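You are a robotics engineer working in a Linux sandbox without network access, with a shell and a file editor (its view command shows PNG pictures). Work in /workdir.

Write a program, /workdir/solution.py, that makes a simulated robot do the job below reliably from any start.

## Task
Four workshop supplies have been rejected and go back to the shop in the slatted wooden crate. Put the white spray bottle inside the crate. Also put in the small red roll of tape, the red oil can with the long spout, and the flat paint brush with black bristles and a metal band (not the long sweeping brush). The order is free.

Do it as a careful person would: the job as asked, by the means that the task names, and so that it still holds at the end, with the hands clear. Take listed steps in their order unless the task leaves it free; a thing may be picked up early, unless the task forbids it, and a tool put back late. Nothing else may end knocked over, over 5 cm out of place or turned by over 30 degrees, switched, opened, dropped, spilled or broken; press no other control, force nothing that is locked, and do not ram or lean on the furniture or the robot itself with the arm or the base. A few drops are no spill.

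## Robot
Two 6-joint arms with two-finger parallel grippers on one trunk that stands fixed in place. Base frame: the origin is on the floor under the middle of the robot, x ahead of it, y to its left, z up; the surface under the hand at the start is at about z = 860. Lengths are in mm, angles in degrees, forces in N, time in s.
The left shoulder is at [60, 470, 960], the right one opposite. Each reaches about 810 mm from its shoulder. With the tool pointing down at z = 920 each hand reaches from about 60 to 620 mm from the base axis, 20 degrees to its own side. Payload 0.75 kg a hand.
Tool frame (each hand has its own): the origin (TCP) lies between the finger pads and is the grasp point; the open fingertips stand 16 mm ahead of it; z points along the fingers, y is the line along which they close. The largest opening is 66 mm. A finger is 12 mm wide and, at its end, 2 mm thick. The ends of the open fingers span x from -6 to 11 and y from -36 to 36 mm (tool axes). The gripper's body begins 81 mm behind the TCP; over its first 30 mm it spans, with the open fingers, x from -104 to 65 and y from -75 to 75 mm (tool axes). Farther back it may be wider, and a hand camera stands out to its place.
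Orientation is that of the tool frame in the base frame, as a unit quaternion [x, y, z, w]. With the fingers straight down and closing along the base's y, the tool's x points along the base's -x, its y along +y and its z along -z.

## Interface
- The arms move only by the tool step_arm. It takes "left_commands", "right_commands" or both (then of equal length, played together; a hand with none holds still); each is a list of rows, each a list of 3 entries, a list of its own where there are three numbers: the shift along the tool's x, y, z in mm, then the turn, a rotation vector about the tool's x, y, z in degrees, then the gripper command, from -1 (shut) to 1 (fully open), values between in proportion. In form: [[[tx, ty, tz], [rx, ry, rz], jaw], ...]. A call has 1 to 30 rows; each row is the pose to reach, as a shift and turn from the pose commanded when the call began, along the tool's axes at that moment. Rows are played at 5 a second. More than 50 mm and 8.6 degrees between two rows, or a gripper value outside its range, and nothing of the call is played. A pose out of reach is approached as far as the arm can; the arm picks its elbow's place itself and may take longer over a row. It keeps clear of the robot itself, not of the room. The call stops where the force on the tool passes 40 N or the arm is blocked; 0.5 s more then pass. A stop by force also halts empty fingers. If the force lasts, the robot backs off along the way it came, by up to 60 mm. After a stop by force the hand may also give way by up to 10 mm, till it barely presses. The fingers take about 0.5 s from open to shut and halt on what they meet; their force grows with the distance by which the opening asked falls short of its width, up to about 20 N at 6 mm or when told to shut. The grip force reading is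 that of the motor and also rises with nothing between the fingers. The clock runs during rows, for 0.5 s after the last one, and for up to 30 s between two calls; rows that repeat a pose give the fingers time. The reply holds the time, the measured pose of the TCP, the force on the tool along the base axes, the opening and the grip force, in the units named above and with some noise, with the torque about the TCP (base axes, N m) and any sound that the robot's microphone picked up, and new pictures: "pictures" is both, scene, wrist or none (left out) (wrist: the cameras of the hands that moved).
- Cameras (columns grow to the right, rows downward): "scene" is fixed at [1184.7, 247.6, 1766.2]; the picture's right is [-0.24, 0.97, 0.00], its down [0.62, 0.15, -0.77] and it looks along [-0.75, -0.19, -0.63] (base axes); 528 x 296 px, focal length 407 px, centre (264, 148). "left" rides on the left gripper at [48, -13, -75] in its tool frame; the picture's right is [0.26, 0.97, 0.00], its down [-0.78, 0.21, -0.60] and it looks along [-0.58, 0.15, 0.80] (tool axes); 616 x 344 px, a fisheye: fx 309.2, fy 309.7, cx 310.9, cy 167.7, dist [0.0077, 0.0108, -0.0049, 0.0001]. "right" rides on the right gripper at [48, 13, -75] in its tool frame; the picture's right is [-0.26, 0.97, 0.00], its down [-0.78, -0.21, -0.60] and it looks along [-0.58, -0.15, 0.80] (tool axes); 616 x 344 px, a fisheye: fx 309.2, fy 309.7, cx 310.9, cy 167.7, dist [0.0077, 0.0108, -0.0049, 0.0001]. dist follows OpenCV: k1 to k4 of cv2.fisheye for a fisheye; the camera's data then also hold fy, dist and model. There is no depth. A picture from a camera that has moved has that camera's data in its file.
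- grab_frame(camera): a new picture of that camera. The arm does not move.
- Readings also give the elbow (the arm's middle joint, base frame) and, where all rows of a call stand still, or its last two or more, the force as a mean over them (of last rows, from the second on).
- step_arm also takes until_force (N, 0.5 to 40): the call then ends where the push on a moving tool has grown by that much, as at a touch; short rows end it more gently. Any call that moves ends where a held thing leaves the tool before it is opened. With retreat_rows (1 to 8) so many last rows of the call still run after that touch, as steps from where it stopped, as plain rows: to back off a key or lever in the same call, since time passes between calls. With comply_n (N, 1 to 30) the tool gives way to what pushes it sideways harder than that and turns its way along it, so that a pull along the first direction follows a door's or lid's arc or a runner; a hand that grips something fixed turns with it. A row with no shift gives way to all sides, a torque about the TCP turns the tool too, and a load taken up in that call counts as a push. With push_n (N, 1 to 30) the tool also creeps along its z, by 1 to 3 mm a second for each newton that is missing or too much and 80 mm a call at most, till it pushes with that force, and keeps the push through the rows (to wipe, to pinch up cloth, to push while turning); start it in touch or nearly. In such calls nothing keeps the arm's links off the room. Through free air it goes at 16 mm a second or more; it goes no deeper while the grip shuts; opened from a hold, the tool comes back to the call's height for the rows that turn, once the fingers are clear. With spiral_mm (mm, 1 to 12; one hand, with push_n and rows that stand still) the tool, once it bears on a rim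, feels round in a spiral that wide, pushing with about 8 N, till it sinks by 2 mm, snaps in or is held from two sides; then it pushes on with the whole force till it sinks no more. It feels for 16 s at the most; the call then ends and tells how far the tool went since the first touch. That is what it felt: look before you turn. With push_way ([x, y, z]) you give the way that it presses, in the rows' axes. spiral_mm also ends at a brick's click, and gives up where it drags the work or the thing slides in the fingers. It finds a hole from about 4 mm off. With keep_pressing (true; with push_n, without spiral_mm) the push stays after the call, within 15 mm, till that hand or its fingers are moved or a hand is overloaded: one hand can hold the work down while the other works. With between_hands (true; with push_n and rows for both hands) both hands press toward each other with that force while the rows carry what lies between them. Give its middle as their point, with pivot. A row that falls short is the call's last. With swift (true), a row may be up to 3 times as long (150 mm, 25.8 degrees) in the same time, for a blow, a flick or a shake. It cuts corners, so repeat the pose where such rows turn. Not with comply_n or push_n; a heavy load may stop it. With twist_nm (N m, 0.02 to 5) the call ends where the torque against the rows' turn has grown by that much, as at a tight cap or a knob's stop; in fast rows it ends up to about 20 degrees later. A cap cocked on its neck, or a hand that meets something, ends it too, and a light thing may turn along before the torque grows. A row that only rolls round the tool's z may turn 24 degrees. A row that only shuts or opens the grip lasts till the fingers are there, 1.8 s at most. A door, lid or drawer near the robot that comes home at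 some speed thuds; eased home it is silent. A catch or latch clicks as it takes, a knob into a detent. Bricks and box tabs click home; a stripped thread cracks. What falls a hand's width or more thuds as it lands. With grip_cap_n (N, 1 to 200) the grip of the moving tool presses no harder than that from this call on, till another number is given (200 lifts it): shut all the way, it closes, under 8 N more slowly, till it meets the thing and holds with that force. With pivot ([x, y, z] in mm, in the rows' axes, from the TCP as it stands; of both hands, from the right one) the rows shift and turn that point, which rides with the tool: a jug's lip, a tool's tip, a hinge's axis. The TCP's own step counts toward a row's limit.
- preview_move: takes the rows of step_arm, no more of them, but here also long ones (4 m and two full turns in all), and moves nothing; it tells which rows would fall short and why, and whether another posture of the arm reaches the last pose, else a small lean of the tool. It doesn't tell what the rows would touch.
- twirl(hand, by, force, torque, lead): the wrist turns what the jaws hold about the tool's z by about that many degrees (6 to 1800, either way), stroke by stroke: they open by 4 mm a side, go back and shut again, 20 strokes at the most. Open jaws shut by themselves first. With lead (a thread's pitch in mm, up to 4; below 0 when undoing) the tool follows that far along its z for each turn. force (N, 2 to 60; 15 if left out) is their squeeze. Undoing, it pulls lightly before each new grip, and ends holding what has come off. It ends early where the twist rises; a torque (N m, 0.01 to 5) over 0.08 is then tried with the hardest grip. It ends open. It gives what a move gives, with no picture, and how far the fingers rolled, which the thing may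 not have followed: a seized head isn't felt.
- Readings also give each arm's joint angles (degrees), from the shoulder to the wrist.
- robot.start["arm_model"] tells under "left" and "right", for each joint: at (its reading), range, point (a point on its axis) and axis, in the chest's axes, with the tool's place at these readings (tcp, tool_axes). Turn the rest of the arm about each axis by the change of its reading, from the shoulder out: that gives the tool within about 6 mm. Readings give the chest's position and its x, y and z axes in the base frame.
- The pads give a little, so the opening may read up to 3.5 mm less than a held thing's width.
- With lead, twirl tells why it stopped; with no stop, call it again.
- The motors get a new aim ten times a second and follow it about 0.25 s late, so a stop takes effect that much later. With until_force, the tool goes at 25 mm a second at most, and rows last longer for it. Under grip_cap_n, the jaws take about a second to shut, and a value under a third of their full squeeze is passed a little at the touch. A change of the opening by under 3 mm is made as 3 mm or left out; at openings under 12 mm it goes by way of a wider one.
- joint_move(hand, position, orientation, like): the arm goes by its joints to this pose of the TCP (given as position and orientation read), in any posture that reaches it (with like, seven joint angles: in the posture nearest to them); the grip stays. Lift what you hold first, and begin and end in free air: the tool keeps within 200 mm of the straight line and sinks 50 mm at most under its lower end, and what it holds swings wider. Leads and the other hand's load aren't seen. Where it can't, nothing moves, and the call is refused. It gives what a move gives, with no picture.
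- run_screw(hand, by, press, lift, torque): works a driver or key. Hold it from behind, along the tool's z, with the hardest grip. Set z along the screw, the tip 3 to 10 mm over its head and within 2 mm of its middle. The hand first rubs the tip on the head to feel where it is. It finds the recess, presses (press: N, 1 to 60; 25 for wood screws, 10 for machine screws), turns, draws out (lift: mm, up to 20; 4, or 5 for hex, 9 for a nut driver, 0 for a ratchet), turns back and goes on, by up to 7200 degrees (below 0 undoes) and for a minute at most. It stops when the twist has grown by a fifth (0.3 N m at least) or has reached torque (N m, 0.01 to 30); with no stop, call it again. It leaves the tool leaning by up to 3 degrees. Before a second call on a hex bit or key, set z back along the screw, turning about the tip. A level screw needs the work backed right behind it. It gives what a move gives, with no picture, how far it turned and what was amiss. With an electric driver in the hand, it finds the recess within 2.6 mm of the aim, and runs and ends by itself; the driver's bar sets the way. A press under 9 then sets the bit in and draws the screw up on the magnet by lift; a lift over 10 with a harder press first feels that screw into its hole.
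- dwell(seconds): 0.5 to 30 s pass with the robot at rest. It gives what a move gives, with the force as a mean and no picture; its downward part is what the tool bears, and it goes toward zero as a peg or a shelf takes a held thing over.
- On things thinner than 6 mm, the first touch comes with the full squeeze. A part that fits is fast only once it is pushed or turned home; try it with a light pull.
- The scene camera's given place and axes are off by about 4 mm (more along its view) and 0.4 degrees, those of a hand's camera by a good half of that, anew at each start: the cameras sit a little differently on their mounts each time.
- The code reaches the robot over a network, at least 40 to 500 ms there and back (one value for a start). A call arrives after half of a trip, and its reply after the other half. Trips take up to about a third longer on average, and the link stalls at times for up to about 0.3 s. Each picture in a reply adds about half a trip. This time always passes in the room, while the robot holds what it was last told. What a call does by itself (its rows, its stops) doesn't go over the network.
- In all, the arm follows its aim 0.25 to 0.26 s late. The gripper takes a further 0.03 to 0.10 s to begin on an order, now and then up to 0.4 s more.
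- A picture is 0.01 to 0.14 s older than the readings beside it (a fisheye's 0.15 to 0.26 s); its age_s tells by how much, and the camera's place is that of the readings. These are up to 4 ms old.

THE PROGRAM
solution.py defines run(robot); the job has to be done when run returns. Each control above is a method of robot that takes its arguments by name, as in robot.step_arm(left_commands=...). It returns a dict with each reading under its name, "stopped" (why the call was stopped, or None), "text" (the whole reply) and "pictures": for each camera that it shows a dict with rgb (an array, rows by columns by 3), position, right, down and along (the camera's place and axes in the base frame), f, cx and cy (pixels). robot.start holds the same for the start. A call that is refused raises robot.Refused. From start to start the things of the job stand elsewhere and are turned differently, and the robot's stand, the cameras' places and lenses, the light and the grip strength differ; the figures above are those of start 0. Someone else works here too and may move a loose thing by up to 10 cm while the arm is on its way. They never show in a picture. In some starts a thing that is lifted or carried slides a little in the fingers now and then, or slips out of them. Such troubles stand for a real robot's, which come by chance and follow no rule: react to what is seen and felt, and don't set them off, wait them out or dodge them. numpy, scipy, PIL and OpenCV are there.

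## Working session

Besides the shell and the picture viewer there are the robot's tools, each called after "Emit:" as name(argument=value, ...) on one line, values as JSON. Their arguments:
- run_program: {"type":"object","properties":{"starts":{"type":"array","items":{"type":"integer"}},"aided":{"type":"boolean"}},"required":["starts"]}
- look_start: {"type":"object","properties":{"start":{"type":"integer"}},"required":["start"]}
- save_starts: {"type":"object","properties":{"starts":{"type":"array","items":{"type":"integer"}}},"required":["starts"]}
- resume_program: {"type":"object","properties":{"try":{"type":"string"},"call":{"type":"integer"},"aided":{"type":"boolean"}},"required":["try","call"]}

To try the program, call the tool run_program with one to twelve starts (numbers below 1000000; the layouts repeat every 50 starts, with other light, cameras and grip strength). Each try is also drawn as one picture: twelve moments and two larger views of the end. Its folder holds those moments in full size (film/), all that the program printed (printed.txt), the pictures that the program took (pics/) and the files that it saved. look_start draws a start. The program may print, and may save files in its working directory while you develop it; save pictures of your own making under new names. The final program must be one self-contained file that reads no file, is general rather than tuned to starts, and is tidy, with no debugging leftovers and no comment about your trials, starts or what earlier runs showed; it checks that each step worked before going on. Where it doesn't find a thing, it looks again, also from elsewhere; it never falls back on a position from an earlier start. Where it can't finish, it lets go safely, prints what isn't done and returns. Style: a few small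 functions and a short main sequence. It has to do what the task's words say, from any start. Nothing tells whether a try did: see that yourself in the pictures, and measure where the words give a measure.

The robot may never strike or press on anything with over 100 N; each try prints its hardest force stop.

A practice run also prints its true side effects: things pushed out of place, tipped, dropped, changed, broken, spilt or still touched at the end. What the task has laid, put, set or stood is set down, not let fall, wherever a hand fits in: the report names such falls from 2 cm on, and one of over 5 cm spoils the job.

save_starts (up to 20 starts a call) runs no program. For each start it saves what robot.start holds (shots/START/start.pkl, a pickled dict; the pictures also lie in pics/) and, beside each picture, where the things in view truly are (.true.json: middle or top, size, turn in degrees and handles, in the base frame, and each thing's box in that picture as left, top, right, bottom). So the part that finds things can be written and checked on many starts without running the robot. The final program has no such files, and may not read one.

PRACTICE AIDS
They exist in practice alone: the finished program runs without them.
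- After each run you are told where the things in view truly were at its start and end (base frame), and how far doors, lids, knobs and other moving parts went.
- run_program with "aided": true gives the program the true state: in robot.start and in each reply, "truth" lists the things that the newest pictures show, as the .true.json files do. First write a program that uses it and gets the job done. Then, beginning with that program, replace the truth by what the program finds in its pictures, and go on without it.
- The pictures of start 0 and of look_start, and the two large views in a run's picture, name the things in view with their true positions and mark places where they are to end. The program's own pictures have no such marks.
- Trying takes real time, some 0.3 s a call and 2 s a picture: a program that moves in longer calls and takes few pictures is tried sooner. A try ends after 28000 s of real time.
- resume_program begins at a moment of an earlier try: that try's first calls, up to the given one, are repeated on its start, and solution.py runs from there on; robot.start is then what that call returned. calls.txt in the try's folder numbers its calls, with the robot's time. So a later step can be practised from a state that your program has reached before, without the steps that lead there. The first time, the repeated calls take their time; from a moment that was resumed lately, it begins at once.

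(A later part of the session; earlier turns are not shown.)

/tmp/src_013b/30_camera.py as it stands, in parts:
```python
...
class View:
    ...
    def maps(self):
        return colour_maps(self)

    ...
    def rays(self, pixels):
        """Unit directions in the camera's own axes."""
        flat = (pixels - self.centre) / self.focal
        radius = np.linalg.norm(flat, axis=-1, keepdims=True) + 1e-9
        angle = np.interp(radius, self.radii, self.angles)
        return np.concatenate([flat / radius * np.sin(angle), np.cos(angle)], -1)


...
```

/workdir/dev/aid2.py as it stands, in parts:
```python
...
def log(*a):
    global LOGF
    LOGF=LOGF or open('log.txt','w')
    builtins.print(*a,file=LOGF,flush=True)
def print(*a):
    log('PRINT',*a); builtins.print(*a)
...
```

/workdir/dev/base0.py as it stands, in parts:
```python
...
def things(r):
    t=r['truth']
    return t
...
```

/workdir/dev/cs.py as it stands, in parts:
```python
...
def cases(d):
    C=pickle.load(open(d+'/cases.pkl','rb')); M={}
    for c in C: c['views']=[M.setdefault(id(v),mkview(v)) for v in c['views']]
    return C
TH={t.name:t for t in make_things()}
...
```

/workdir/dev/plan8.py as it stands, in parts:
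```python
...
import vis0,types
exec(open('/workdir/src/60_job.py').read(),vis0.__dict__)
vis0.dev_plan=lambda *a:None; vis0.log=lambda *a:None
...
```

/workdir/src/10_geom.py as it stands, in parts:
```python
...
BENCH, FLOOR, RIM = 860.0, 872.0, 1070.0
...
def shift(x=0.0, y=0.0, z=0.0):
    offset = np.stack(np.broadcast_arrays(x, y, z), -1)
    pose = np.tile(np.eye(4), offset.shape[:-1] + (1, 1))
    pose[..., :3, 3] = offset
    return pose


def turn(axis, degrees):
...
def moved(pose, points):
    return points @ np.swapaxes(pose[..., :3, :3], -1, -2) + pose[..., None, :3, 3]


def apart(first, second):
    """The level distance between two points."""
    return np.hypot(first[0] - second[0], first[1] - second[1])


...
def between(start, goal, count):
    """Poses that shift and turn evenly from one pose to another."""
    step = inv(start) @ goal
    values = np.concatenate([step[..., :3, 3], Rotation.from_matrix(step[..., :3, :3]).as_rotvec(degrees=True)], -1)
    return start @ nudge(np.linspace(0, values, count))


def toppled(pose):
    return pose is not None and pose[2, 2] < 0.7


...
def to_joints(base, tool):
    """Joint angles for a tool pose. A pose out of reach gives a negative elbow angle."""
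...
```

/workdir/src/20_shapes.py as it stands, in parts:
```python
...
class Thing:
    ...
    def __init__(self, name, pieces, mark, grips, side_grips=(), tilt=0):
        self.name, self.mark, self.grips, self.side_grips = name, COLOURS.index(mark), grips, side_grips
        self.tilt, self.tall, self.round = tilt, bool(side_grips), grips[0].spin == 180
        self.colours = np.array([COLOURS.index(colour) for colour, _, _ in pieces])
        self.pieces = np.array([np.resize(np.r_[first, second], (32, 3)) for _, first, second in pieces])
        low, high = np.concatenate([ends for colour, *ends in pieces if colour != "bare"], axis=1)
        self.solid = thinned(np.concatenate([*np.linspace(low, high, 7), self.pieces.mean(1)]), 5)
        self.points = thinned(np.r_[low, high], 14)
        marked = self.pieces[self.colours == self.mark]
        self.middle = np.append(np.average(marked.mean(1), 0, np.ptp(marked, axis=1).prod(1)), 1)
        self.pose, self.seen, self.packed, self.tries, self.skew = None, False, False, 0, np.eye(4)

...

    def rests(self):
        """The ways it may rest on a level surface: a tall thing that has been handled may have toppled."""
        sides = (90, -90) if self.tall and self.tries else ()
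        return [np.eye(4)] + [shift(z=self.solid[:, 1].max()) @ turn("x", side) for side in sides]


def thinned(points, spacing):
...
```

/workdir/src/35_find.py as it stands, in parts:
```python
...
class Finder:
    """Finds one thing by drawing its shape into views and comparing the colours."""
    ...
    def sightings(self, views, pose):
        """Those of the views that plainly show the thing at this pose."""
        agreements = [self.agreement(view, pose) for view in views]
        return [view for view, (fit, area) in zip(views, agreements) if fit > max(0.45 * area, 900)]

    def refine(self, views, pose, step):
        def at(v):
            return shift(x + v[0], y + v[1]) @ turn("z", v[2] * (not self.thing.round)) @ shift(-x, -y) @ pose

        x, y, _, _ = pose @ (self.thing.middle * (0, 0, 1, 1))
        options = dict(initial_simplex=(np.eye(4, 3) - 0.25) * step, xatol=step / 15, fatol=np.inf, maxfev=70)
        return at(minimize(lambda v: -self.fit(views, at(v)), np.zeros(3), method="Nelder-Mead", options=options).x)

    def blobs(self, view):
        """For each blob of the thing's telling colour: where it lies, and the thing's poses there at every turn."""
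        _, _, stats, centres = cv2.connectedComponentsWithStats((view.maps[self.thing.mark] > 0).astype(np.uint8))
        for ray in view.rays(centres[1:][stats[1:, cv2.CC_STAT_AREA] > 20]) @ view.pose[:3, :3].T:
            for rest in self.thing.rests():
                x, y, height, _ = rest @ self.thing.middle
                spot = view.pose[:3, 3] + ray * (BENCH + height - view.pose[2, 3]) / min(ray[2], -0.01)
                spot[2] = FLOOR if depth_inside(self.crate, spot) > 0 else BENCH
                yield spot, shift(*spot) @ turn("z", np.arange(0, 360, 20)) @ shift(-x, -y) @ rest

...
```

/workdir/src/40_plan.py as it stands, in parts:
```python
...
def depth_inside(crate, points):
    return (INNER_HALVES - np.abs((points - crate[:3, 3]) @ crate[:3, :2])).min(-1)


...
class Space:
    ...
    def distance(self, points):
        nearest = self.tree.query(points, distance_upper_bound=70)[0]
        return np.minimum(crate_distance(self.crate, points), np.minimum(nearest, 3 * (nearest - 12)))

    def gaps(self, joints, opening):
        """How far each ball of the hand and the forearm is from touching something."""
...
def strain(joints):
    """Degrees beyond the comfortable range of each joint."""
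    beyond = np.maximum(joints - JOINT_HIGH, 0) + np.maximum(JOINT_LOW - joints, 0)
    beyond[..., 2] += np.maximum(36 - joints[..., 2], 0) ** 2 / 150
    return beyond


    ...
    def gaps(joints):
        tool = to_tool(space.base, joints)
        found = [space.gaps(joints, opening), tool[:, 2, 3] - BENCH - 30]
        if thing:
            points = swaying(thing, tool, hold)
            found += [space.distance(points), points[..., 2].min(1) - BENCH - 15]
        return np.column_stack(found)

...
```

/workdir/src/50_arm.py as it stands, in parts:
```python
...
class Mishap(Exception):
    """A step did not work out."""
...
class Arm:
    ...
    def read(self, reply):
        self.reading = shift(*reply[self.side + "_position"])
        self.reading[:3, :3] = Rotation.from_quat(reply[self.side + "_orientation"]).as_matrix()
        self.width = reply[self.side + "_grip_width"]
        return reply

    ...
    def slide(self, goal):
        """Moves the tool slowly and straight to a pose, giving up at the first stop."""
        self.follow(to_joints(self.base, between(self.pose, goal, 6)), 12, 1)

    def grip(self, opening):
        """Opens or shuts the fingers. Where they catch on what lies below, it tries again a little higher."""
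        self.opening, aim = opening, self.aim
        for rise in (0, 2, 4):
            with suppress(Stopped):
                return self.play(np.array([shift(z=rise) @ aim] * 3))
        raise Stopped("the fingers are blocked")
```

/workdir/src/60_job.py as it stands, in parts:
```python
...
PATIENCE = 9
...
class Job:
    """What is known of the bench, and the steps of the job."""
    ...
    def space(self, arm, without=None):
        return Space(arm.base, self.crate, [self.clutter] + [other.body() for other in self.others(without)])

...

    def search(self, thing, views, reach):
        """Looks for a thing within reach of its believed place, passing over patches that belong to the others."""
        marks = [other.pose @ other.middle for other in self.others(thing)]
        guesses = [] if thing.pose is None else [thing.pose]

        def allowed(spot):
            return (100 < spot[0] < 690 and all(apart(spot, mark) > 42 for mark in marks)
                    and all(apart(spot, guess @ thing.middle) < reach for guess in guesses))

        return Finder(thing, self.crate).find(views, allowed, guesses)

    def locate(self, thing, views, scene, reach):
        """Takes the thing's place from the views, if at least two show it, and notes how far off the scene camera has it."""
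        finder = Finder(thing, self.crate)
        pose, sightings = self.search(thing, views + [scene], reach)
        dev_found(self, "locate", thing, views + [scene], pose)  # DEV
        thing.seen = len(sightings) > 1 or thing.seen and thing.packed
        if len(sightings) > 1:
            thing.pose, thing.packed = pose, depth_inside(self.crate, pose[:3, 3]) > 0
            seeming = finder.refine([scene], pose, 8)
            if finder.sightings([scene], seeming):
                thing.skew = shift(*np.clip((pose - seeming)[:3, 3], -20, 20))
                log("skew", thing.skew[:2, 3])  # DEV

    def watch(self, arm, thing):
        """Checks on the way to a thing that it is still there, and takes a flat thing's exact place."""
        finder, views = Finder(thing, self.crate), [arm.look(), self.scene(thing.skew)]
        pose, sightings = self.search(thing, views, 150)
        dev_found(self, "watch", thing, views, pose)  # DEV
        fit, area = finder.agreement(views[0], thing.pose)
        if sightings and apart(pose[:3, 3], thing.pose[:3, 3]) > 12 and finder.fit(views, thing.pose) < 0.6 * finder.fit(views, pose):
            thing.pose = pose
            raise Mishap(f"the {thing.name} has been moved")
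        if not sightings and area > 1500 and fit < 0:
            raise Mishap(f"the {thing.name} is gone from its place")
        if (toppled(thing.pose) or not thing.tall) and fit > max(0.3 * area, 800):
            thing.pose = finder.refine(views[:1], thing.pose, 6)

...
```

```bash
cd /workdir && for n in 1 2 3; do echo "== $n"; grep -v '^   #' runs/014_start$n/log.txt | grep -v '^M \|^skew\|^gaps\|^C \|^S \|locate paint\|locate roll\|^CRATE' | cut -c1-230; done; grep stopped runs/014_start1/log.txt | cut -c1-150
```

```text
== 1
T spray bottle [338.0, -323.0, 995.0] 143.0 0 [860.0, 1130.0]
T wooden crate [470.0, -90.0, 965.0] -180.0 0 [860.0, 1070.0]
T insulating tape [430.0, -562.0, 869.0] -96.0 0 [860.0, 879.0]
T oil can [358.0, 167.0, 953.0] -175.0 0 [860.0, 1046.0]
T paint brush [319.0, 371.0, 868.0] -26.0 0 [860.0, 877.0]
F locate spray bottle [ 330.6 -323.9  860. ] 142 err [-0.2  1.2] -1  seen 9  0.66/88 0.74/72 0.44/103 0.61/73 0.56/55 0.61/50
F locate oil can [328.7 159.6 860. ] -175 err [ 0.  -0.8] -0  seen 8  0.83/89 0.87/79 0.91/61 0.91/57 0.86/60 0.77/64
P plan oil can 1 cost 1.31 gaps [34. 40. 37. 57. 62.  0.] strain 1 [  0.6  43.4 -12.8  -0.3  -0.1  -0.4   0.    0. ] spot [ 422.4 -101.1] 142
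F watch oil can [328.5 159.5 860. ] -177 err [-0.2 -0.9] -1 d [-0.2 -0.1] seen 1 rel 0.94 - 0.89/64
F watch oil can [331.5 159.9 860. ] -177 err [ 2.8 -0.5] -1 d [2.8 0.3] seen 2 rel 0.94 0.83/33 0.87/64
T oil can [358.0, 164.0, 994.0] -176.0 1 [901.0, 1087.0]
T oil can [433.0, 135.0, 1245.0] -180.0 0 [1152.0, 1338.0]
DROP [ 394.3  115.  1157.4]
T oil can [432.0, 133.0, 953.0] 179.0 0 [860.0, 1046.0]
F locate oil can [379.2 154.7 899. ] -142 LYING z[ 62. -79.   0.] x[-51. -40. -77.] d [50.5 -4.9] seen 3  0.91/72 0.84/79 0.81/48 0.28/85 -
PRINT Setback: test drop
P ideal oil can 1 cost 1.28 gaps [34. 41. 59.  0.] strain 1 [  0.8  43.8 -12.2  -0.3  -0.1  -0.4   0.    0. ] spot [ 425.  -102.8] 141
P plan oil can 3 cost 16.74 gaps [ 56.  75. -18. -15.  88.  87. -14.  22.  82.  86.   0.  inf] strain 3 [   0.1   88.6 -106.5   -0.5    0.8   -0.9    0.     0. ] spot [304.6 279.8] -161
F watch oil can [404.8 167.  899. ] -168 LYING z[ 21. -98.   0.] x[-63. -14. -77.] d [25.6 12.3] seen 0 rel 0.75 - 0.41/81
T wooden crate [479.0, -104.0, 965.0] 178.0 0 [860.0, 1070.0]
F locate oil can [402.2 126.1 860. ] 180 err [ 18.  -15.1] -1 d [ 23.  -28.6] seen 4  0.84/89 0.76/92 0.90/67 0.75/60 -
PRINT Setback: stopped in row 3 (left hand): the force on the tool passed its limit at 40 N (the readings are from after the stop); the commanded pose is now the measured one
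P ideal oil can 1 cost 1.28 gaps [34. 41. 59.  0.] strain 1 [  0.8  43.8 -12.2  -0.3  -0.1  -0.4   0.    0. ] spot [ 425.  -102.8] 141
P plan oil can 1 cost 1.86 gaps [30. 40.  9. 17. 57.  0.] strain 1 [  0.3  44.9 -13.   -0.3  -0.1  -0.4   0.    0. ] spot [ 422.8 -103.5] 140
P plan oil can 0 cost 0.27 gaps [80. 88. 15. 34. 82. 94. 89. inf] strain 0 [  0.6  20.  -30.    1.    0.9   0.9   0.    0. ] spot [400.8 182.7] 168
F watch oil can [402.4 126.2 860. ] 179 err [ 18.2 -14.9] -2 d [0.2 0.2] seen 1 rel 0.96 0.86/6 0.85/61
F watch oil can [405.7 126.2 860. ] 179 err [ 21.5 -15. ] -2 d [3.5 0.1] seen 2 rel 0.93 0.92/37 0.83/61
T oil can [434.0, 129.0, 1000.0] 180.0 1 [906.0, 1095.0]
T oil can [397.0, 220.0, 1173.0] -178.0 1 [1079.0, 1268.0]
T oil can [430.0, 182.0, 978.0] 168.0 0 [885.0, 1071.0]
T oil can [429.0, 182.0, 954.0] 168.0 0 [861.0, 1047.0]
F locate oil can [400.3 182.2 860. ] 168 err [ 20.1 -13.3] -2 d [-0.5 -0.6] seen 5  0.90/87 0.91/84 0.82/89 0.80/62 0.90/15
P plan oil can 1 cost 1.29 gaps [33. 40. 82. 94. 64.  0.] strain 1 [  0.1  43.3 -13.   -0.3  -0.1  -0.4   0.    0. ] spot [ 421.9 -100.6] 143
F watch oil can [402.2 181.8 860. ] 167 err [ 21.9 -13.6] -2 d [ 1.8 -0.3] seen 1 rel 0.97 - 0.87/62
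F watch oil can [403.6 181.8 860. ] 167 err [ 23.4 -13.7] -2 d [ 3.3 -0.4] seen 2 rel 0.93 0.84/28 0.83/65
T oil can [432.0, 181.0, 1000.0] 168.0 1 [905.0, 1095.0]
T oil can [468.0, 144.0, 1242.0] 179.0 1 [1146.0, 1337.0]
T oil can [342.0, 23.0, 1281.0] 136.0 5 [1181.0, 1381.0]
T oil can [449.0, -111.0, 983.0] 143.0 1 [889.0, 1077.0]
T oil can [452.0, -114.0, 971.0] 143.0 1 [877.0, 1065.0]
T oil can [452.0, -115.0, 965.0] 143.0 0 [872.0, 1058.0]
F locate oil can [ 425.7 -104.8  872. ] 141 err [  9.2 -15.2] -4 d [ 3.9 -4.2] seen 2  0.75/78 0.85/66 0.41/64 0.29/53 0.99/5
P plan spray bottle 0 cost 0.09 gaps [52. 91. 45. 68. 30. inf] strain 0 [ 1.7 48.8  0.  -0.9 -0.5  0.7  0.   0. ] spot [ 334.3 -148.2] -94
F watch spray bottle [ 330.8 -324.4  860. ] 146 err [ 2.2 -9.4] 1 d [ 0.1 -0.6] seen 1 rel 0.97 0.53/3 0.47/105
F watch spray bottle [ 329.5 -324.1  860. ] 146 err [ 0.9 -9.2] 1 d [-1.2 -0.3] seen 2 rel 0.91 0.46/21 0.47/105
T spray bottle [334.0, -320.0, 1030.0] 143.0 1 [894.0, 1166.0]
T spray bottle [368.0, -365.0, 1198.0] 166.0 0 [1062.0, 1333.0]
DROP [ 353.3 -366.2 1081. ]
T spray bottle [371.0, -349.0, 996.0] 166.0 7 [859.0, 1134.0]
T spray bottle [366.0, -371.0, 996.0] 165.0 3 [860.0, 1132.0]
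T spray bottle [368.0, -365.0, 995.0] 165.0 0 [860.0, 1130.0]
F locate spray bottle [ 359.1 -367.   860. ] 164 err [-0.1 -9.7] -3 d [ 28.5 -43.2] seen 4  0.65/107 0.69/82 0.61/76 0.57/45 -
PRINT Setback: test drop
P plan spray bottle 0 cost 0.08 gaps [50. 91. 79. 88. 30. inf] strain 0 [ 1.6 50.3  0.  -0.9 -0.5  0.7  0.   0. ] spot [ 334.3 -148.7] -94
F watch spray bottle [ 357.9 -368.2  860. ] 167 err [ -1.3 -10.8] 0 d [-1.3 -1.1] seen 1 rel 0.99 0.69/2 0.73/106
F watch spray bottle [ 359.5 -368.8  860. ] 170 err [  0.3 -11.5] 3 d [ 0.3 -1.8] seen 1 rel 0.95 0.11/22 0.73/106
T spray bottle [366.0, -362.0, 1033.0] 165.0 1 [898.0, 1169.0]
T spray bottle [299.0, -298.0, 1279.0] -142.0 1 [1143.0, 1415.0]
T spray bottle [272.0, -263.0, 1285.0] -128.0 2 [1148.0, 1422.0]
T spray bottle [347.0, -147.0, 1068.0] -97.0 3 [930.0, 1206.0]
T spray bottle [343.0, -154.0, 1025.0] -95.0 6 [885.0, 1165.0]
T spray bottle [340.0, -150.0, 1010.0] -95.0 5 [870.0, 1149.0]
T spray bottle [340.0, -161.0, 1007.0] -95.0 0 [872.0, 1142.0]
F locate spray bottle [ 337.1 -169.5  872. ] -97 err [  8.6 -11. ] -4 d [  2.8 -20.9] seen 3  0.65/91 0.57/59 0.55/23 0.21/39 0.02/7
PRINT The paint brush is NOT in the crate.
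PRINT The roll of tape is NOT in the crate.
PRINT The oil can is in the crate.
PRINT The spray bottle is in the crate.
cpu 73
== 2
T spray bottle [388.0, -312.0, 995.0] 36.0 0 [860.0, 1130.0]
T wooden crate [470.0, -40.0, 965.0] -180.0 0 [860.0, 1070.0]
T insulating tape [377.0, -461.0, 869.0] 63.0 0 [860.0, 879.0]
T oil can [437.0, 206.0, 953.0] 32.0 0 [860.0, 1046.0]
T paint brush [361.0, 429.0, 868.0] 79.0 0 [860.0, 877.0]
F locate spray bottle [ 404.  -308.8  860. ] 35 err [ 1.9 -1.1] -2  seen 10  0.70/100 0.75/90 0.79/81 0.81/74 0.88/46 0.71/55
F locate oil can [470.5 223.  860. ] 33 err [ 2.7 -0.6] 1  seen 10  0.90/84 0.84/89 0.82/89 0.92/73 0.78/78 0.93/64
P plan oil can 1 cost 0.59 gaps [30. 35. 70. 66. 45. 40.] strain 2 [ 0.7 45.  12.9  0.3 -0.  -0.3  0.   0. ] spot [531.1 -37.6] 127
F watch oil can [470.3 223.4 860. ] 32 err [ 2.5 -0.2] -1 d [-0.2  0.4] seen 1 rel 0.98 0.86/6 0.82/72
F watch oil can [455.3 212.8 860. ] 28 err [-12.5 -10.9] -5 d [-15.2 -10.3] seen 1 rel 1.07 0.92/49 -0.20/72
T oil can [439.0, 202.0, 953.0] 35.0 0 [859.0, 1046.0]
T oil can [440.0, 202.0, 994.0] 35.0 1 [900.0, 1088.0]
T oil can [445.0, 222.0, 1083.0] 46.0 1 [988.0, 1179.0]
DROP [ 472.2  247.6 1009.7]
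T oil can [628.0, 187.0, 893.0] 90.0 91 [838.0, 947.0]
F locate oil can [547.6 217.9 899. ] 88 LYING z[100.  -3.   0.] x[  3. 100.   0.] d [77.1 -5.1] seen 4  0.91/92 0.88/93 0.93/85 0.96/78 -
PRINT Setback: test drop
P ideal oil can 1 cost 0.35 gaps [31. 35. 44. 36.] strain 1 [ 0.5 45.   5.9  0.3 -0.  -0.4  0.   0. ] spot [529.4 -39.8] 129
P plan oil can 3 cost 52.59 gaps [66. 85. -8. 35. 85. 84. 36. 51. 68. 86. -2. inf] strain 245 [ 0.3 90.  86.7 -1.   0.3  0.4  0.   0. ] spot [389.1 269.8] 78
PRINT Setback: there is no room to take the oil can to the crate
F locate spray bottle [ 403.4 -308.1  860. ] 35 err [ 1.3 -0.4] -1 d [-0.6  0.7] seen 8  0.82/101 0.74/100 0.75/79 0.82/69 0.64/71 0.59/55
F locate oil can [548.4 218.5 899. ] 91 LYING z[100.   1.   0.] x[ -1. 100.   0.] d [0.7 0.5] seen 12  0.93/95 0.93/92 0.91/95 0.92/91 0.93/87 0.86/90
P ideal oil can 1 cost 0.34 gaps [32. 36. 44. 36.] strain 1 [ 0.2 45.   4.9  0.3 -0.  -0.4  0.   0. ] spot [528.8 -40.4] 129
P plan oil can 3 cost 46.44 gaps [60. 84. 17. 33. 82. 79. 46. 80. 93. 89. 13. inf] strain 229 [ 0.7 90.  96.3 -0.8  1.   0.5  0.   0. ] spot [423.1 376.6] 82
PRINT Setback: there is no room to take the oil can to the crate
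F locate spray bottle [ 404.2 -309.5  860. ] 35 err [ 1.7 -1.8] -1 d [ 0.8 -1.4] seen 9  0.70/94 0.78/83 0.78/80 0.59/92 0.53/80 0.80/53
F locate oil can [547.2 217.4 899. ] 92 LYING z[100.   3.   0.] x[-3. 98. 17.] d [-1.2 -1. ] seen 8  0.95/91 0.93/93 0.93/91 0.92/87 0.92/72 0.92/52
P ideal oil can 1 cost 0.34 gaps [33. 37. 44. 35.] strain 1 [ 0.2 45.   4.2  0.3 -0.  -0.4  0.   0. ] spot [528.9 -41.5] 130
P plan oil can 3 cost 59.35 gaps [83. 89. 19. 21. 90. 89. 91. 96. 95. 92. 20. inf] strain 294 [ 0.6 90.  58.7 -0.8  0.9  0.7  0.   0. ] spot [425.6 356.2] 121
PRINT Setback: there is no room to take the oil can to the crate
F locate spray bottle [ 405.3 -308.3  860. ] 34 err [ 2.5 -0.9] -2 d [1.1 1.2] seen 9  0.80/100 0.76/80 0.81/74 0.67/72 0.79/58 0.53/57
F locate oil can [547.5 217.8 899. ] 92 LYING z[100.   4.   0.] x[-4. 98. 17.] d [0.4 0.4] seen 10  0.93/101 0.94/95 0.96/93 0.95/92 0.90/90 0.92/86
P plan spray bottle 0 cost 0.11 gaps [43. 92. 92. 95. 28. 37.] strain 0 [ 0.2 54.   0.  -0.9 -0.5  0.7  0.   0. ] spot [346.4 -91.3] 86
F watch spray bottle [ 403.  -309.9  860. ] 34 err [ 0.2 -2.5] -2 d [-2.3 -1.6] seen 1 rel 0.99 - 0.61/57
F watch spray bottle [ 410.5 -302.6  860. ] 39 err [7.7 4.8] 3 d [5.2 5.7] seen 2 rel 0.96 0.84/50 0.57/54
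T spray bottle [388.0, -314.0, 1033.0] 35.0 0 [898.0, 1168.0]
T spray bottle [401.0, -291.0, 1238.0] 42.0 0 [1103.0, 1373.0]
DROP [ 394.8 -272.1 1122.7]
T spray bottle [204.0, -177.0, 902.0] -89.0 106 [805.0, 999.0]
F locate spray bottle [ 350.9 -174.2  860. ] 33 err [135.9   7.4] 122 d [-54.5 134.1] seen 0  - - - - -0.20/49
PRINT Setback: test drop
F locate spray bottle [ 707.7 1054.4  889. ] 94 LYING z[-100.   -7.    0.] x[ -7. 100.   0.] d [ 302.3 1362.7] seen 3  0.62/109 0.56/104 0.57/72 0.13/5 - -
F locate oil can [547.2 217.  899. ] 92 LYING z[100.   3.   0.] x[-3. 98. 17.] d [-0.3 -0.8] seen 11  0.94/94 0.96/93 0.93/93 0.92/87 0.87/89 0.95/69
P ideal spray bottle 0 cost 0.27 gaps [35. 83. 38. 47.] strain 1 [ 1.7 59.9  0.   0.2  0.7 -0.2  0.   0. ] spot [508.6  31.2] 148
P plan spray bottle 2 cost 30.77 gaps [85. 83. 34. 73. 90. 90. 75. 95. 93. 89. 64. inf] strain 153 [  1.5 -55.    0.   -1.   -1.   -0.5   0.    0. ] spot [548.  894.8] -92
PRINT Setback: there is no room to take the spray bottle to the crate
F locate spray bottle [ 306.2 1169.3  889. ] 56 LYING z[ 83. -55.   0.] x[55. 83.  0.] d [-401.5  114.9] seen 3  0.70/102 0.66/103 0.47/105 0.13/34 - -
F locate oil can [547.1 216.4 899. ] 92 LYING z[100.   4.   0.] x[-4. 98. 17.] d [-0.2 -0.5] seen 11  0.95/94 0.92/97 0.96/86 0.91/87 0.92/77 0.90/72
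P ideal spray bottle 0 cost 0.27 gaps [35. 83. 40. 43.] strain 1 [ 1.8 60.   0.   0.2  0.6 -0.2  0.   0. ] spot [507.1  28.5] 147
P plan spray bottle 1 cost 90.18 gaps [ 84.  85.  -4.   2.  87.  87.  43.  93.  95.  90. 875.  inf] strain 438 [ 1.2 90.   0.  -1.  -1.  -0.9  0.   0. ] spot [ 146.3 1012. ] -154
PRINT Setback: there is no room to take the spray bottle to the crate
F locate spray bottle [ 315.7 1179.5  889. ] 55 LYING z[ 82. -58.   0.] x[58. 82.  0.] d [ 9.5 10.2] seen 1  0.57/108 0.45/113 0.34/28 0.34/6 - -
F locate oil can [546.8 216.8 899. ] 93 LYING z[100.   5.   0.] x[-5. 98. 17.] d [-0.3  0.3] seen 10  0.95/95 0.90/89 0.91/87 0.95/77 0.97/70 0.95/65
PRINT The paint brush is NOT in the crate.
PRINT The roll of tape is NOT in the crate.
PRINT The oil can is NOT in the crate.
PRINT The spray bottle is NOT in the crate.
cpu 228
== 3
T spray bottle [327.0, -175.0, 995.0] 7.0 0 [860.0, 1130.0]
T wooden crate [470.0, 60.0, 965.0] -180.0 0 [860.0, 1070.0]
T insulating tape [349.0, -452.0, 869.0] -35.0 0 [860.0, 879.0]
T oil can [403.0, 321.0, 953.0] 16.0 0 [860.0, 1046.0]
T paint brush [374.0, 517.0, 868.0] 78.0 0 [860.0, 877.0]
F locate spray bottle [ 331.1 -181.5  860. ] 5 err [-0.4 -2.2] -1  seen 8  0.59/96 0.52/95 0.58/69 0.75/52 0.58/67 0.51/52
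F locate oil can [439.7 322.7 860. ] 14 err [1.3 0.2] -1  seen 9  0.83/88 0.88/80 0.92/74 0.83/81 0.84/69 0.73/62
P plan oil can 0 cost 0.30 gaps [35. 53. 71. 70. 47. 49.] strain 1 [ 0.  20.  29.9 -0.1  0.2 -0.3  0.   0. ] spot [455.7  70.1] 112
F watch oil can [436.5 318.3 860. ] 15 err [-1.9 -4.2] 0 d [-3.2 -4.4] seen 1 rel 0.99 0.94/71 0.07/62
F watch oil can [435.  318.1 860. ] 15 err [-3.3 -4.5] -0 d [-4.6 -4.7] seen 1 rel 0.91 0.94/52 0.11/62
T oil can [400.0, 315.0, 953.0] 18.0 0 [860.0, 1046.0]
T oil can [400.0, 316.0, 995.0] 18.0 0 [901.0, 1088.0]
T oil can [391.0, 311.0, 1150.0] 42.0 1 [1056.0, 1244.0]
DROP [ 417.8  326.3 1075.9]
T oil can [391.0, 311.0, 953.0] 43.0 0 [860.0, 1046.0]
F locate oil can [421.5 321.7 860. ] 41 err [ 1.6 -2.5] -1 d [-18.1  -1. ] seen 4  0.84/86 0.88/81 0.90/78 0.71/63 -
PRINT Setback: test drop
P plan oil can 1 cost 0.06 gaps [51. 54. 70. 64. 57. inf] strain 0 [ 0.7 43.5 13.   0.  -0.1 -0.2  0.   0. ] spot [474.8  41.4] 142
F watch oil can [417.1 318.8 860. ] 40 err [-2.8 -5.4] -2 d [-4.4 -2.9] seen 1 rel -0.02 0.83/17 -0.20/62
F watch oil can [410.6 312.8 860. ] 37 err [ -9.3 -11.3] -5 d [-10.9  -8.9] seen 1 rel 0.65 0.89/49 -0.19/62
T oil can [396.0, 306.0, 953.0] 44.0 0 [860.0, 1046.0]
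T oil can [396.0, 306.0, 987.0] 43.0 1 [892.0, 1081.0]
T oil can [385.0, 149.0, 1271.0] 99.0 2 [1175.0, 1368.0]
T oil can [387.0, 141.0, 1276.0] 104.0 3 [1179.0, 1373.0]
T oil can [500.0, 29.0, 970.0] 145.0 1 [876.0, 1065.0]
T oil can [499.0, 29.0, 965.0] 144.0 2 [869.0, 1061.0]
T oil can [498.0, 32.0, 965.0] 144.0 0 [872.0, 1058.0]
F locate oil can [481.   39.6 872. ] 143 err [ 1.3 -2. ] -0 d [ 6.2 -1.8] seen 4  0.90/68 0.90/65 0.84/69 0.65/78 0.41/14
P plan spray bottle 0 cost 0.14 gaps [31. 81. 58. 77. 28. inf] strain 0 [ 0.4 60.   0.  -0.8 -0.6  0.4  0.   0. ] spot [358.5  -4.5] 57
F watch spray bottle [ 330.2 -181.   860. ] 1 err [-1.3 -1.7] -6 d [-0.9  0.5] seen 1 rel 0.94 - 0.62/98
F watch spray bottle [ 330.  -180.5  860. ] 3 err [-1.5 -1.2] -3 d [-1.1  1. ] seen 2 rel 0.95 0.74/42 0.61/98
T spray bottle [324.0, -175.0, 1027.0] 7.0 1 [891.0, 1163.0]
T spray bottle [354.0, -209.0, 1258.0] 17.0 1 [1122.0, 1394.0]
DROP [ 348.8 -205.  1129.4]
T spray bottle [656.0, -213.0, 888.0] 116.0 95 [848.0, 928.0]
F locate spray bottle [292.6 -88.3 860. ] 125 err [-362.3  131.9] 10 d [-38.5  93.1] seen 1  0.97/23 0.18/71 0.45/26 - -0.20/101
PRINT Setback: test drop
F locate spray bottle [ 530.4 1231.2  889. ] 95 LYING z[-100.   -9.    0.] x[-8. 94. 34.] d [ 199.2 1412.7] seen 1  0.59/147 - - - - -
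F locate oil can [480.4  41.2 872. ] 144 err [ 0.5 -1.7] 1 d [-0.6  1.6] seen 7  0.75/84 0.89/68 0.87/67 0.87/67 0.86/66 0.67/79
F locate spray bottle [ 307.7 1239.8  889. ] 60 LYING z[ 87. -50.   0.] x[49. 86. 17.] d [ -23.4 1421.3] seen 4  0.59/123 0.44/117 0.47/107 0.49/100 0.45/100 -
F locate oil can [480.1  40.8 872. ] 143 err [ 0.3 -1.7] -1 d [-0.3 -0.3] seen 8  0.73/82 0.91/63 0.82/69 0.68/79 0.85/57 0.89/53
P ideal spray bottle 0 cost 0.02 gaps [51. 92. 47. inf] strain 0 [ 1.3 60.   0.  -0.7 -0.3 -0.6  0.   0. ] spot [361.9  28.1] 107
P plan spray bottle 1 cost 192.61 gaps [ 85.  87. -46. -30.  88.  88.  21.  93.  95.  92. 852.  inf] strain 592 [ 1.9 89.6  0.  -1.  -1.  -0.9  0.   0. ] spot [ 148.3 1080.6] -154
PRINT Setback: there is no room to take the spray bottle to the crate
F locate spray bottle [ 729.1 1097.7  889. ] 84 LYING z[-99.  10.   0.] x[10. 98. 17.] d [ 421.4 -142.1] seen 2  0.46/123 0.57/99 - - - -
F locate oil can [480.5  41.9 872. ] 144 err [ 0.6 -1.2] 1 d [0.4 1.1] seen 7  0.74/83 0.88/69 0.84/71 0.90/66 0.62/87 0.66/80
P ideal spray bottle 0 cost 0.02 gaps [50. 92. 47. inf] strain 0 [ 0.1 60.   0.  -0.8 -0.3 -0.6  0.   0. ] spot [361.5  29.2] -73
P plan spray bottle 2 cost 175.35 gaps [ 86.  84. -21.   8.  90.  89.   5.  41.  76.  80. 705.  inf] strain 829 [  1.3 -61.1   0.   -1.   -1.   -0.1   0.    0. ] spot [569.3 938. ] -10
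PRINT Setback: there is no room to take the spray bottle to the crate
PRINT The paint brush is NOT in the crate.
PRINT The roll of tape is NOT in the crate.
PRINT The oil can is in the crate.
PRINT The spray bottle is NOT in the crate.
cpu 149
   #111 step_arm left 7 t 199.8 p [ 441.3   36.1 1017.1] f [-12.7  23.6  -7.3] w 66.1 0.1 stopped in row 7 (left hand): the force on the tool passed i
   #112 step_arm left 3 t 201.3 p [ 443.9   32.1 1016.4] f [-12.8  22.6  -6.7] w 66.1 0.1 stopped in row 3 (left hand): the force on the tool passed i
   #113 step_arm left 3 t 202.7 p [ 445.1   31.6 1013.8] f [ 2.3 -3.7  2. ] w 66.1 0.0 stopped in row 3 (left hand): the force on the tool passed its 
   #114 step_arm left 3 t 204.3 p [ 445.8   31.4 1013.7] f [ 1.8 -6.2  2. ] w 66.1 0.1 stopped in row 3 (left hand): the force on the tool passed its 
   #115 step_arm left 3 t 205.7 p [ 446.1   31.2 1014. ] f [ 1.1 -2.9  0.3] w 66.1 0.0 stopped in row 3 (left hand): the force on the tool passed its 
PRINT Setback: stopped in row 3 (left hand): the force on the tool passed its limit at 40 N (the readings are from after the stop); the commanded pose
```

View /workdir/runs/014_start2/film.png

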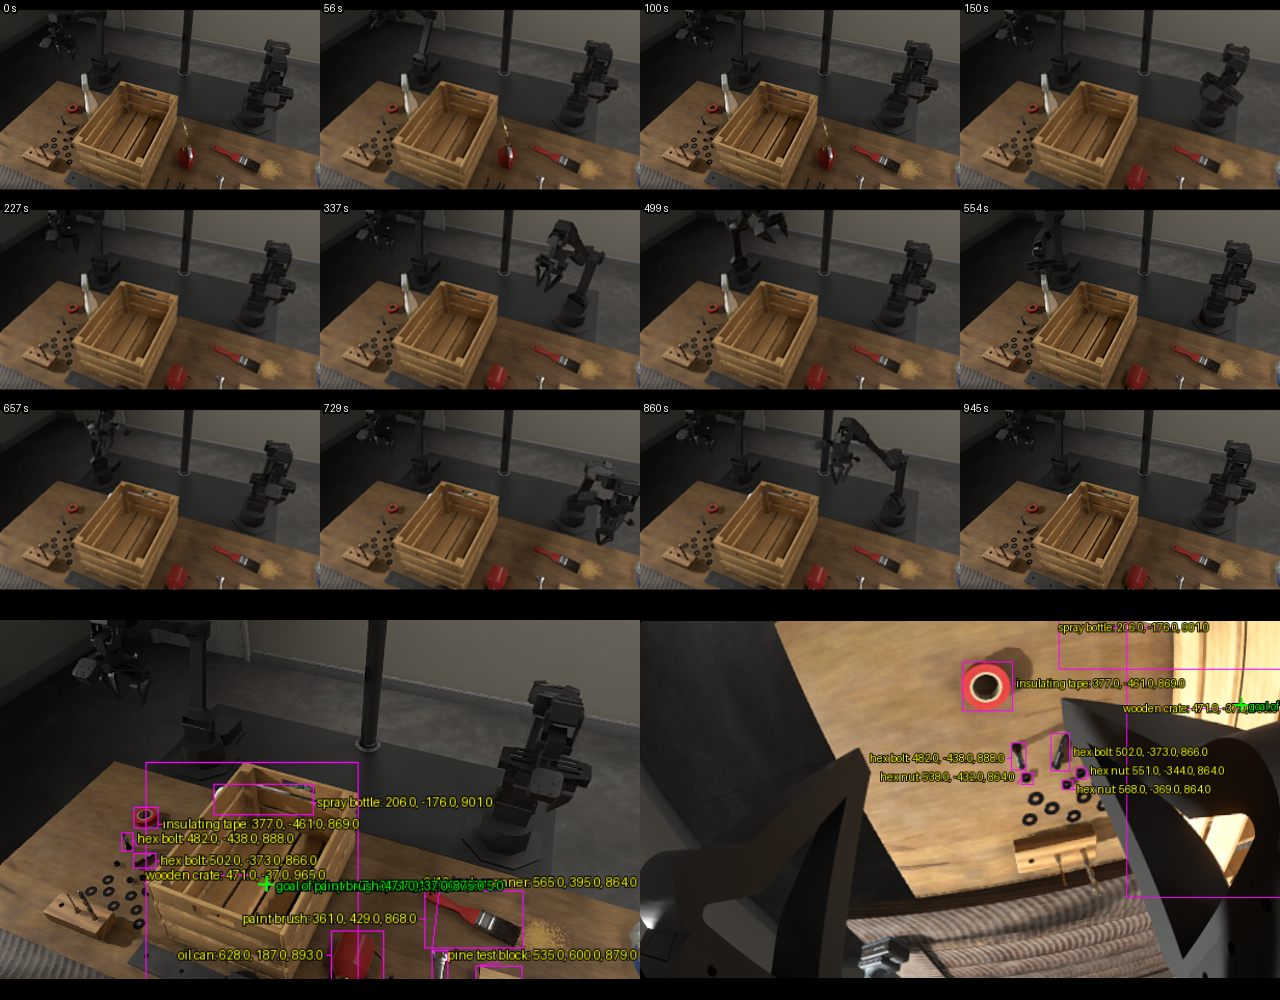

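```bash
cd /workdir && python - <<'E'
def sub(f,a,b,n=1):
    s=open(f).read(); assert s.count(a)>=1,(f,a); open(f,'w').write(s.replace(a,b) if n==0 else s.replace(a,b,n))
f='src/35_find.py'
s=open(f).read(); i=s.index('    def blobs(')
open(f,'w').write(s[:i]+'''    def blobs(self, view, rest):
        """For each blob of the thing's telling colour: where it lies, and the thing's poses there at every turn."""
        x, y, height, _ = rest @ self.thing.middle
        _, _, stats, centres = cv2.connectedComponentsWithStats((view.maps[self.thing.mark] > 0).astype(np.uint8))
        for ray in view.rays(centres[1:][stats[1:, cv2.CC_STAT_AREA] > 20]) @ view.pose[:3, :3].T:
            spot = view.pose[:3, 3] + ray * (BENCH + height - view.pose[2, 3]) / min(ray[2], -0.01)
            spot[2] = FLOOR if depth_inside(self.crate, spot) > 0 else BENCH
            yield spot, shift(*spot) @ turn("z", np.arange(0, 360, 20)) @ shift(-x, -y) @ rest

    def find(self, views, allowed, guesses=()):
        """The pose that fits the views best with the thing's mark at an allowed place, and the views that show it there."""
        def fit(pose):
            return self.fit(views, pose) * (1 - 0.1 * toppled(pose)) if allowed(pose @ self.thing.middle) else -np.inf

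        poses = list(guesses)
        for rest in self.thing.rests():
            rough = [max(turned, key=lambda pose: self.fit([view], pose))
                     for view in views for spot, turned in self.blobs(view, rest) if allowed(spot)]
            rough = [self.refine(views, pose, 16) for pose in sorted(rough, key=fit)[-3:]]
            poses += [max(pose @ turn("z", np.arange(0, 360, 10)), key=fit) for pose in sorted(rough, key=fit)[-1:]]
        poses = [self.refine(self.sightings(views, pose) or views, pose, 6) for pose in poses]
        pose = max(poses, key=fit, default=None)
        return pose, self.sightings(views, pose) if poses and fit(pose) > -np.inf else []
''')
sub('src/60_job.py','(100 < spot[0] < 690 and all','(100 < spot[0] < 690 and abs(spot[1]) < 850 and all')
E
cd dev && OMP_NUM_THREADS=1 python replay.py ../runs/014_start1 ../runs/014_start3 2>&1 | tail -3 &
cd /workdir/dev && OMP_NUM_THREADS=1 python replay.py ../runs/014_start6 ../runs/014_start2 | tail -3; wait
cat > /workdir/dev/l4.py <<'E'
from cs import *
# upright vs lying margin in every can/bottle case
for d in sys.argv[1:]:
  for c in cases(d):
    if c['name'] not in ('oil can','spray bottle') or len(c['views'])>10 or c['name'] not in c['true']: continue
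    t=TH[c['name']]; t.tries=1; F=Finder(t,c['crate']); R=t.rests(); out=[]
    marks=[P@TH[n].middle for n,P in c['true'].items() if n!=t.name]
    al=lambda s:100<s[0]<690 and apart(s,c['believed']@t.middle)<150 and all(apart(s,m)>42 for m in marks)
    for rs,g in ((R[:1],[c['believed']] if not toppled(c['believed']) else []),(R[1:],[])):
        t.rests=lambda:rs; P,S=F.find(c['views'],al,g); out.append((F.fit(c['views'],P) if P is not None else 0,len(S)))
    del t.rests
    print(d[-11:],c['call'],c['tag'],c['name'][-3:],'tilt',c['tilt'][t.name],'up %.0f/%d lying %.0f/%d'%(out[0][0]/100,out[0][1],out[1][0]/100,out[1][1]),'ratio %.2f'%(out[1][0]/max(out[0][0],1)),flush=True)
E
cd /workdir/dev; (OMP_NUM_THREADS=1 python l4.py ../runs/014_start{1,3,2} ../runs/013_start{0,5} > /tmp/a0 & OMP_NUM_THREADS=1 python l4.py ../runs/014_start6 ../runs/013_start{12,22,26,34} > /tmp/a1; wait; cat /tmp/a0 /tmp/a1 | grep locate; cat /tmp/a0 /tmp/a1 | grep watch | sort -k11 -n -r | head -8)
```

```text
/workdir/runs/014_start1 21
/workdir/runs/014_start3 25
/workdir/runs/014_start6 16
/workdir/runs/014_start2 34
/014_start1 105 locate can tilt 0 up 234/4 lying 196/3 ratio 0.84
/014_start1 134 locate can tilt 0 up 252/4 lying 188/2 ratio 0.74
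/014_start1 168 locate can tilt 0 up 293/5 lying 214/3 ratio 0.73
/014_start1 203 locate can tilt 0 up 164/2 lying 109/2 ratio 0.67
/014_start1 236 locate tle tilt 0 up 199/4 lying 4/0 ratio 0.02
/014_start1 272 locate tle tilt 0 up 115/3 lying 27/1 ratio 0.24
/014_start3 106 locate can tilt 0 up 260/4 lying 182/3 ratio 0.70
/014_start3 142 locate can tilt 0 up 236/4 lying 167/3 ratio 0.71
/014_start3 176 locate tle tilt 95 up 26/1 lying 2/1 ratio 0.08
/014_start2 107 locate can tilt 91 up 215/3 lying 322/4 ratio 1.50
/014_start2 353 locate tle tilt 106 up -10/0 lying 0/0 ratio 0.00
/013_start0 178 locate can tilt 0 up 222/3 lying 171/3 ratio 0.77
/013_start0 212 locate tle tilt 0 up 177/3 lying 41/1 ratio 0.23
/013_start5 178 locate can tilt 0 up 196/3 lying 159/3 ratio 0.81
/013_start5 214 locate tle tilt 0 up 103/2 lying 20/0 ratio 0.19
/014_start6 105 locate can tilt 9 up 171/3 lying 150/3 ratio 0.88
/014_start6 140 locate can tilt 0 up 205/4 lying 158/3 ratio 0.77
/014_start6 174 locate tle tilt 0 up 194/3 lying 6/1 ratio 0.03
/014_start6 210 locate tle tilt 0 up 106/2 lying -2/0 ratio -0.02
013_start12 177 locate can tilt 0 up 292/5 lying 212/4 ratio 0.72
013_start12 212 locate can tilt 0 up 187/3 lying 169/3 ratio 0.90
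013_start12 244 locate tle tilt 91 up -60/0 lying 151/3 ratio 15096.13
013_start22 399 locate can tilt 91 up -58/0 lying 0/0 ratio 0.00
013_start22 496 locate can tilt 91 up 146/3 lying 196/4 ratio 1.34
013_start22 522 locate can tilt 91 up 143/3 lying 190/4 ratio 1.33
013_start22 543 locate can tilt 91 up 150/3 lying 200/4 ratio 1.33
013_start22 565 locate can tilt 91 up 149/3 lying 194/4 ratio 1.30
013_start22 586 locate can tilt 91 up 148/3 lying 200/4 ratio 1.35
013_start22 607 locate can tilt 91 up 148/3 lying 204/4 ratio 1.37
013_start22 639 locate tle tilt 0 up 243/4 lying 86/1 ratio 0.35
013_start22 676 locate tle tilt 0 up 116/1 lying 0/0 ratio 0.00
013_start26 178 locate can tilt 0 up 311/5 lying 211/4 ratio 0.68
013_start26 214 locate can tilt 0 up 123/3 lying 96/3 ratio 0.78
013_start26 250 locate tle tilt 0 up 165/4 lying 31/1 ratio 0.19
013_start34 203 locate can tilt 0 up 264/4 lying 189/4 ratio 0.72
013_start34 238 locate can tilt 0 up 76/2 lying 81/1 ratio 1.06
013_start34 273 locate tle tilt 0 up 197/4 lying 21/0 ratio 0.11
013_start34 246 watch tle tilt 0 up 119/2 lying 58/1 ratio 0.49
013_start34 242 watch tle tilt 0 up 81/1 lying 57/1 ratio 0.71
013_start34 211 watch can tilt 0 up 71/1 lying 46/1 ratio 0.64
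013_start34 207 watch can tilt 0 up 69/1 lying 49/1 ratio 0.71
013_start34 178 watch can tilt 0 up 21/1 lying 16/0 ratio 0.78
013_start34 174 watch can tilt 0 up 7/0 lying 24/1 ratio 3.29
013_start26 222 watch tle tilt 0 up 129/2 lying 0/0 ratio 0.00
013_start26 218 watch tle tilt 0 up 95/1 lying 0/0 ratio 0.00
```

```bash
cd /workdir && python - <<'E'
def sub(f,a,b,n=1):
    s=open(f).read(); assert s.count(a)>=1,(f,a); open(f,'w').write(s.replace(a,b) if n==0 else s.replace(a,b,n))
s='src/20_shapes.py'
sub(s,'''
    def rests(self):
        """The ways it may rest on a level surface: a tall thing that has been handled may have toppled."""
        sides = (90, -90) if self.tall and self.tries else ()
        return [np.eye(4)] + [shift(z=self.solid[:, 1].max()) @ turn("x", side) for side in sides]
''','')
sub(s,'''        self.pose, self.seen,''','''        self.rests = [np.eye(4)] + [shift(z=self.solid[:, 1].max()) @ turn("x", side) for side in (90, -90) if self.tall]
        self.pose, self.seen,''')
f='src/35_find.py'
sub(f,'def find(self, views, allowed, guesses=()):','def find(self, views, rests, allowed, guesses):')
sub(f,'for rest in self.thing.rests():','for rest in rests:')
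sub(f,'1 - 0.1 * toppled','1 - 0.15 * toppled')
j='src/60_job.py'
sub(j,'def search(self, thing, views, reach):','def search(self, thing, views, rests, reach):')
sub(j,'.find(views, allowed, guesses)','.find(views, rests, allowed, guesses)')
sub(j,'self.search(thing, views + [scene], reach)','self.search(thing, views + [scene], thing.rests, reach)')
sub(j,'self.search(thing, views, 150)','self.search(thing, views, thing.rests[:1], 150)')
E
cat > dev/drop.py <<'E'


real_bring=Job.bring; real_init=Job.__init__
def bring(self,arm,thing,plan,hold):
    if not thing.tall or hasattr(thing,'dropped'): return real_bring(self,arm,thing,plan,hold)
    thing.dropped=1; rg=np.random.default_rng(int(thing.pose[0,3]*100)); sp=self.space(arm,thing); up=arm.pose
    for _ in range(3000):
        a=rg.uniform(0,360); F=shift(*thing.pose[:3,3])@shift(*rg.normal(size=2)*40); R=shift(*-thing.pose[:3,3])@thing.pose
        tip=lambda d:F@turn('z',a)@turn('y',d)@turn('z',-a)@R
        P=shift(z=45)@tip(48); L=moved(shift(z=35)@tip(90)@shift(z=30),thing.points)
        Q=to_joints(arm.base,between(shift(z=45)@up,P@hold,8))
        if strain(Q).sum()<1 and sp.gaps(Q,66).min()>10 and sp.distance(L).min()>15 and sp.distance(moved(P,thing.points)).min()>15 and depth_inside(self.crate,L).max()<0 and L[:,0].min()>240: break
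    else: return real_bring(self,arm,thing,plan,hold)
    arm.slide(shift(z=45)@up); arm.slide(P@hold); log('DROP',a); arm.grip(66); self.robot.dwell(seconds=1); raise Mishap('test drop')
def init(self,robot):
    real_init(self,robot)
    for t in self.things[:2]: t.tries=PATIENCE
Job.bring=bring; Job.__init__=init
E
dev/mk.sh dev/drop.py
```

```text
(no output)
```

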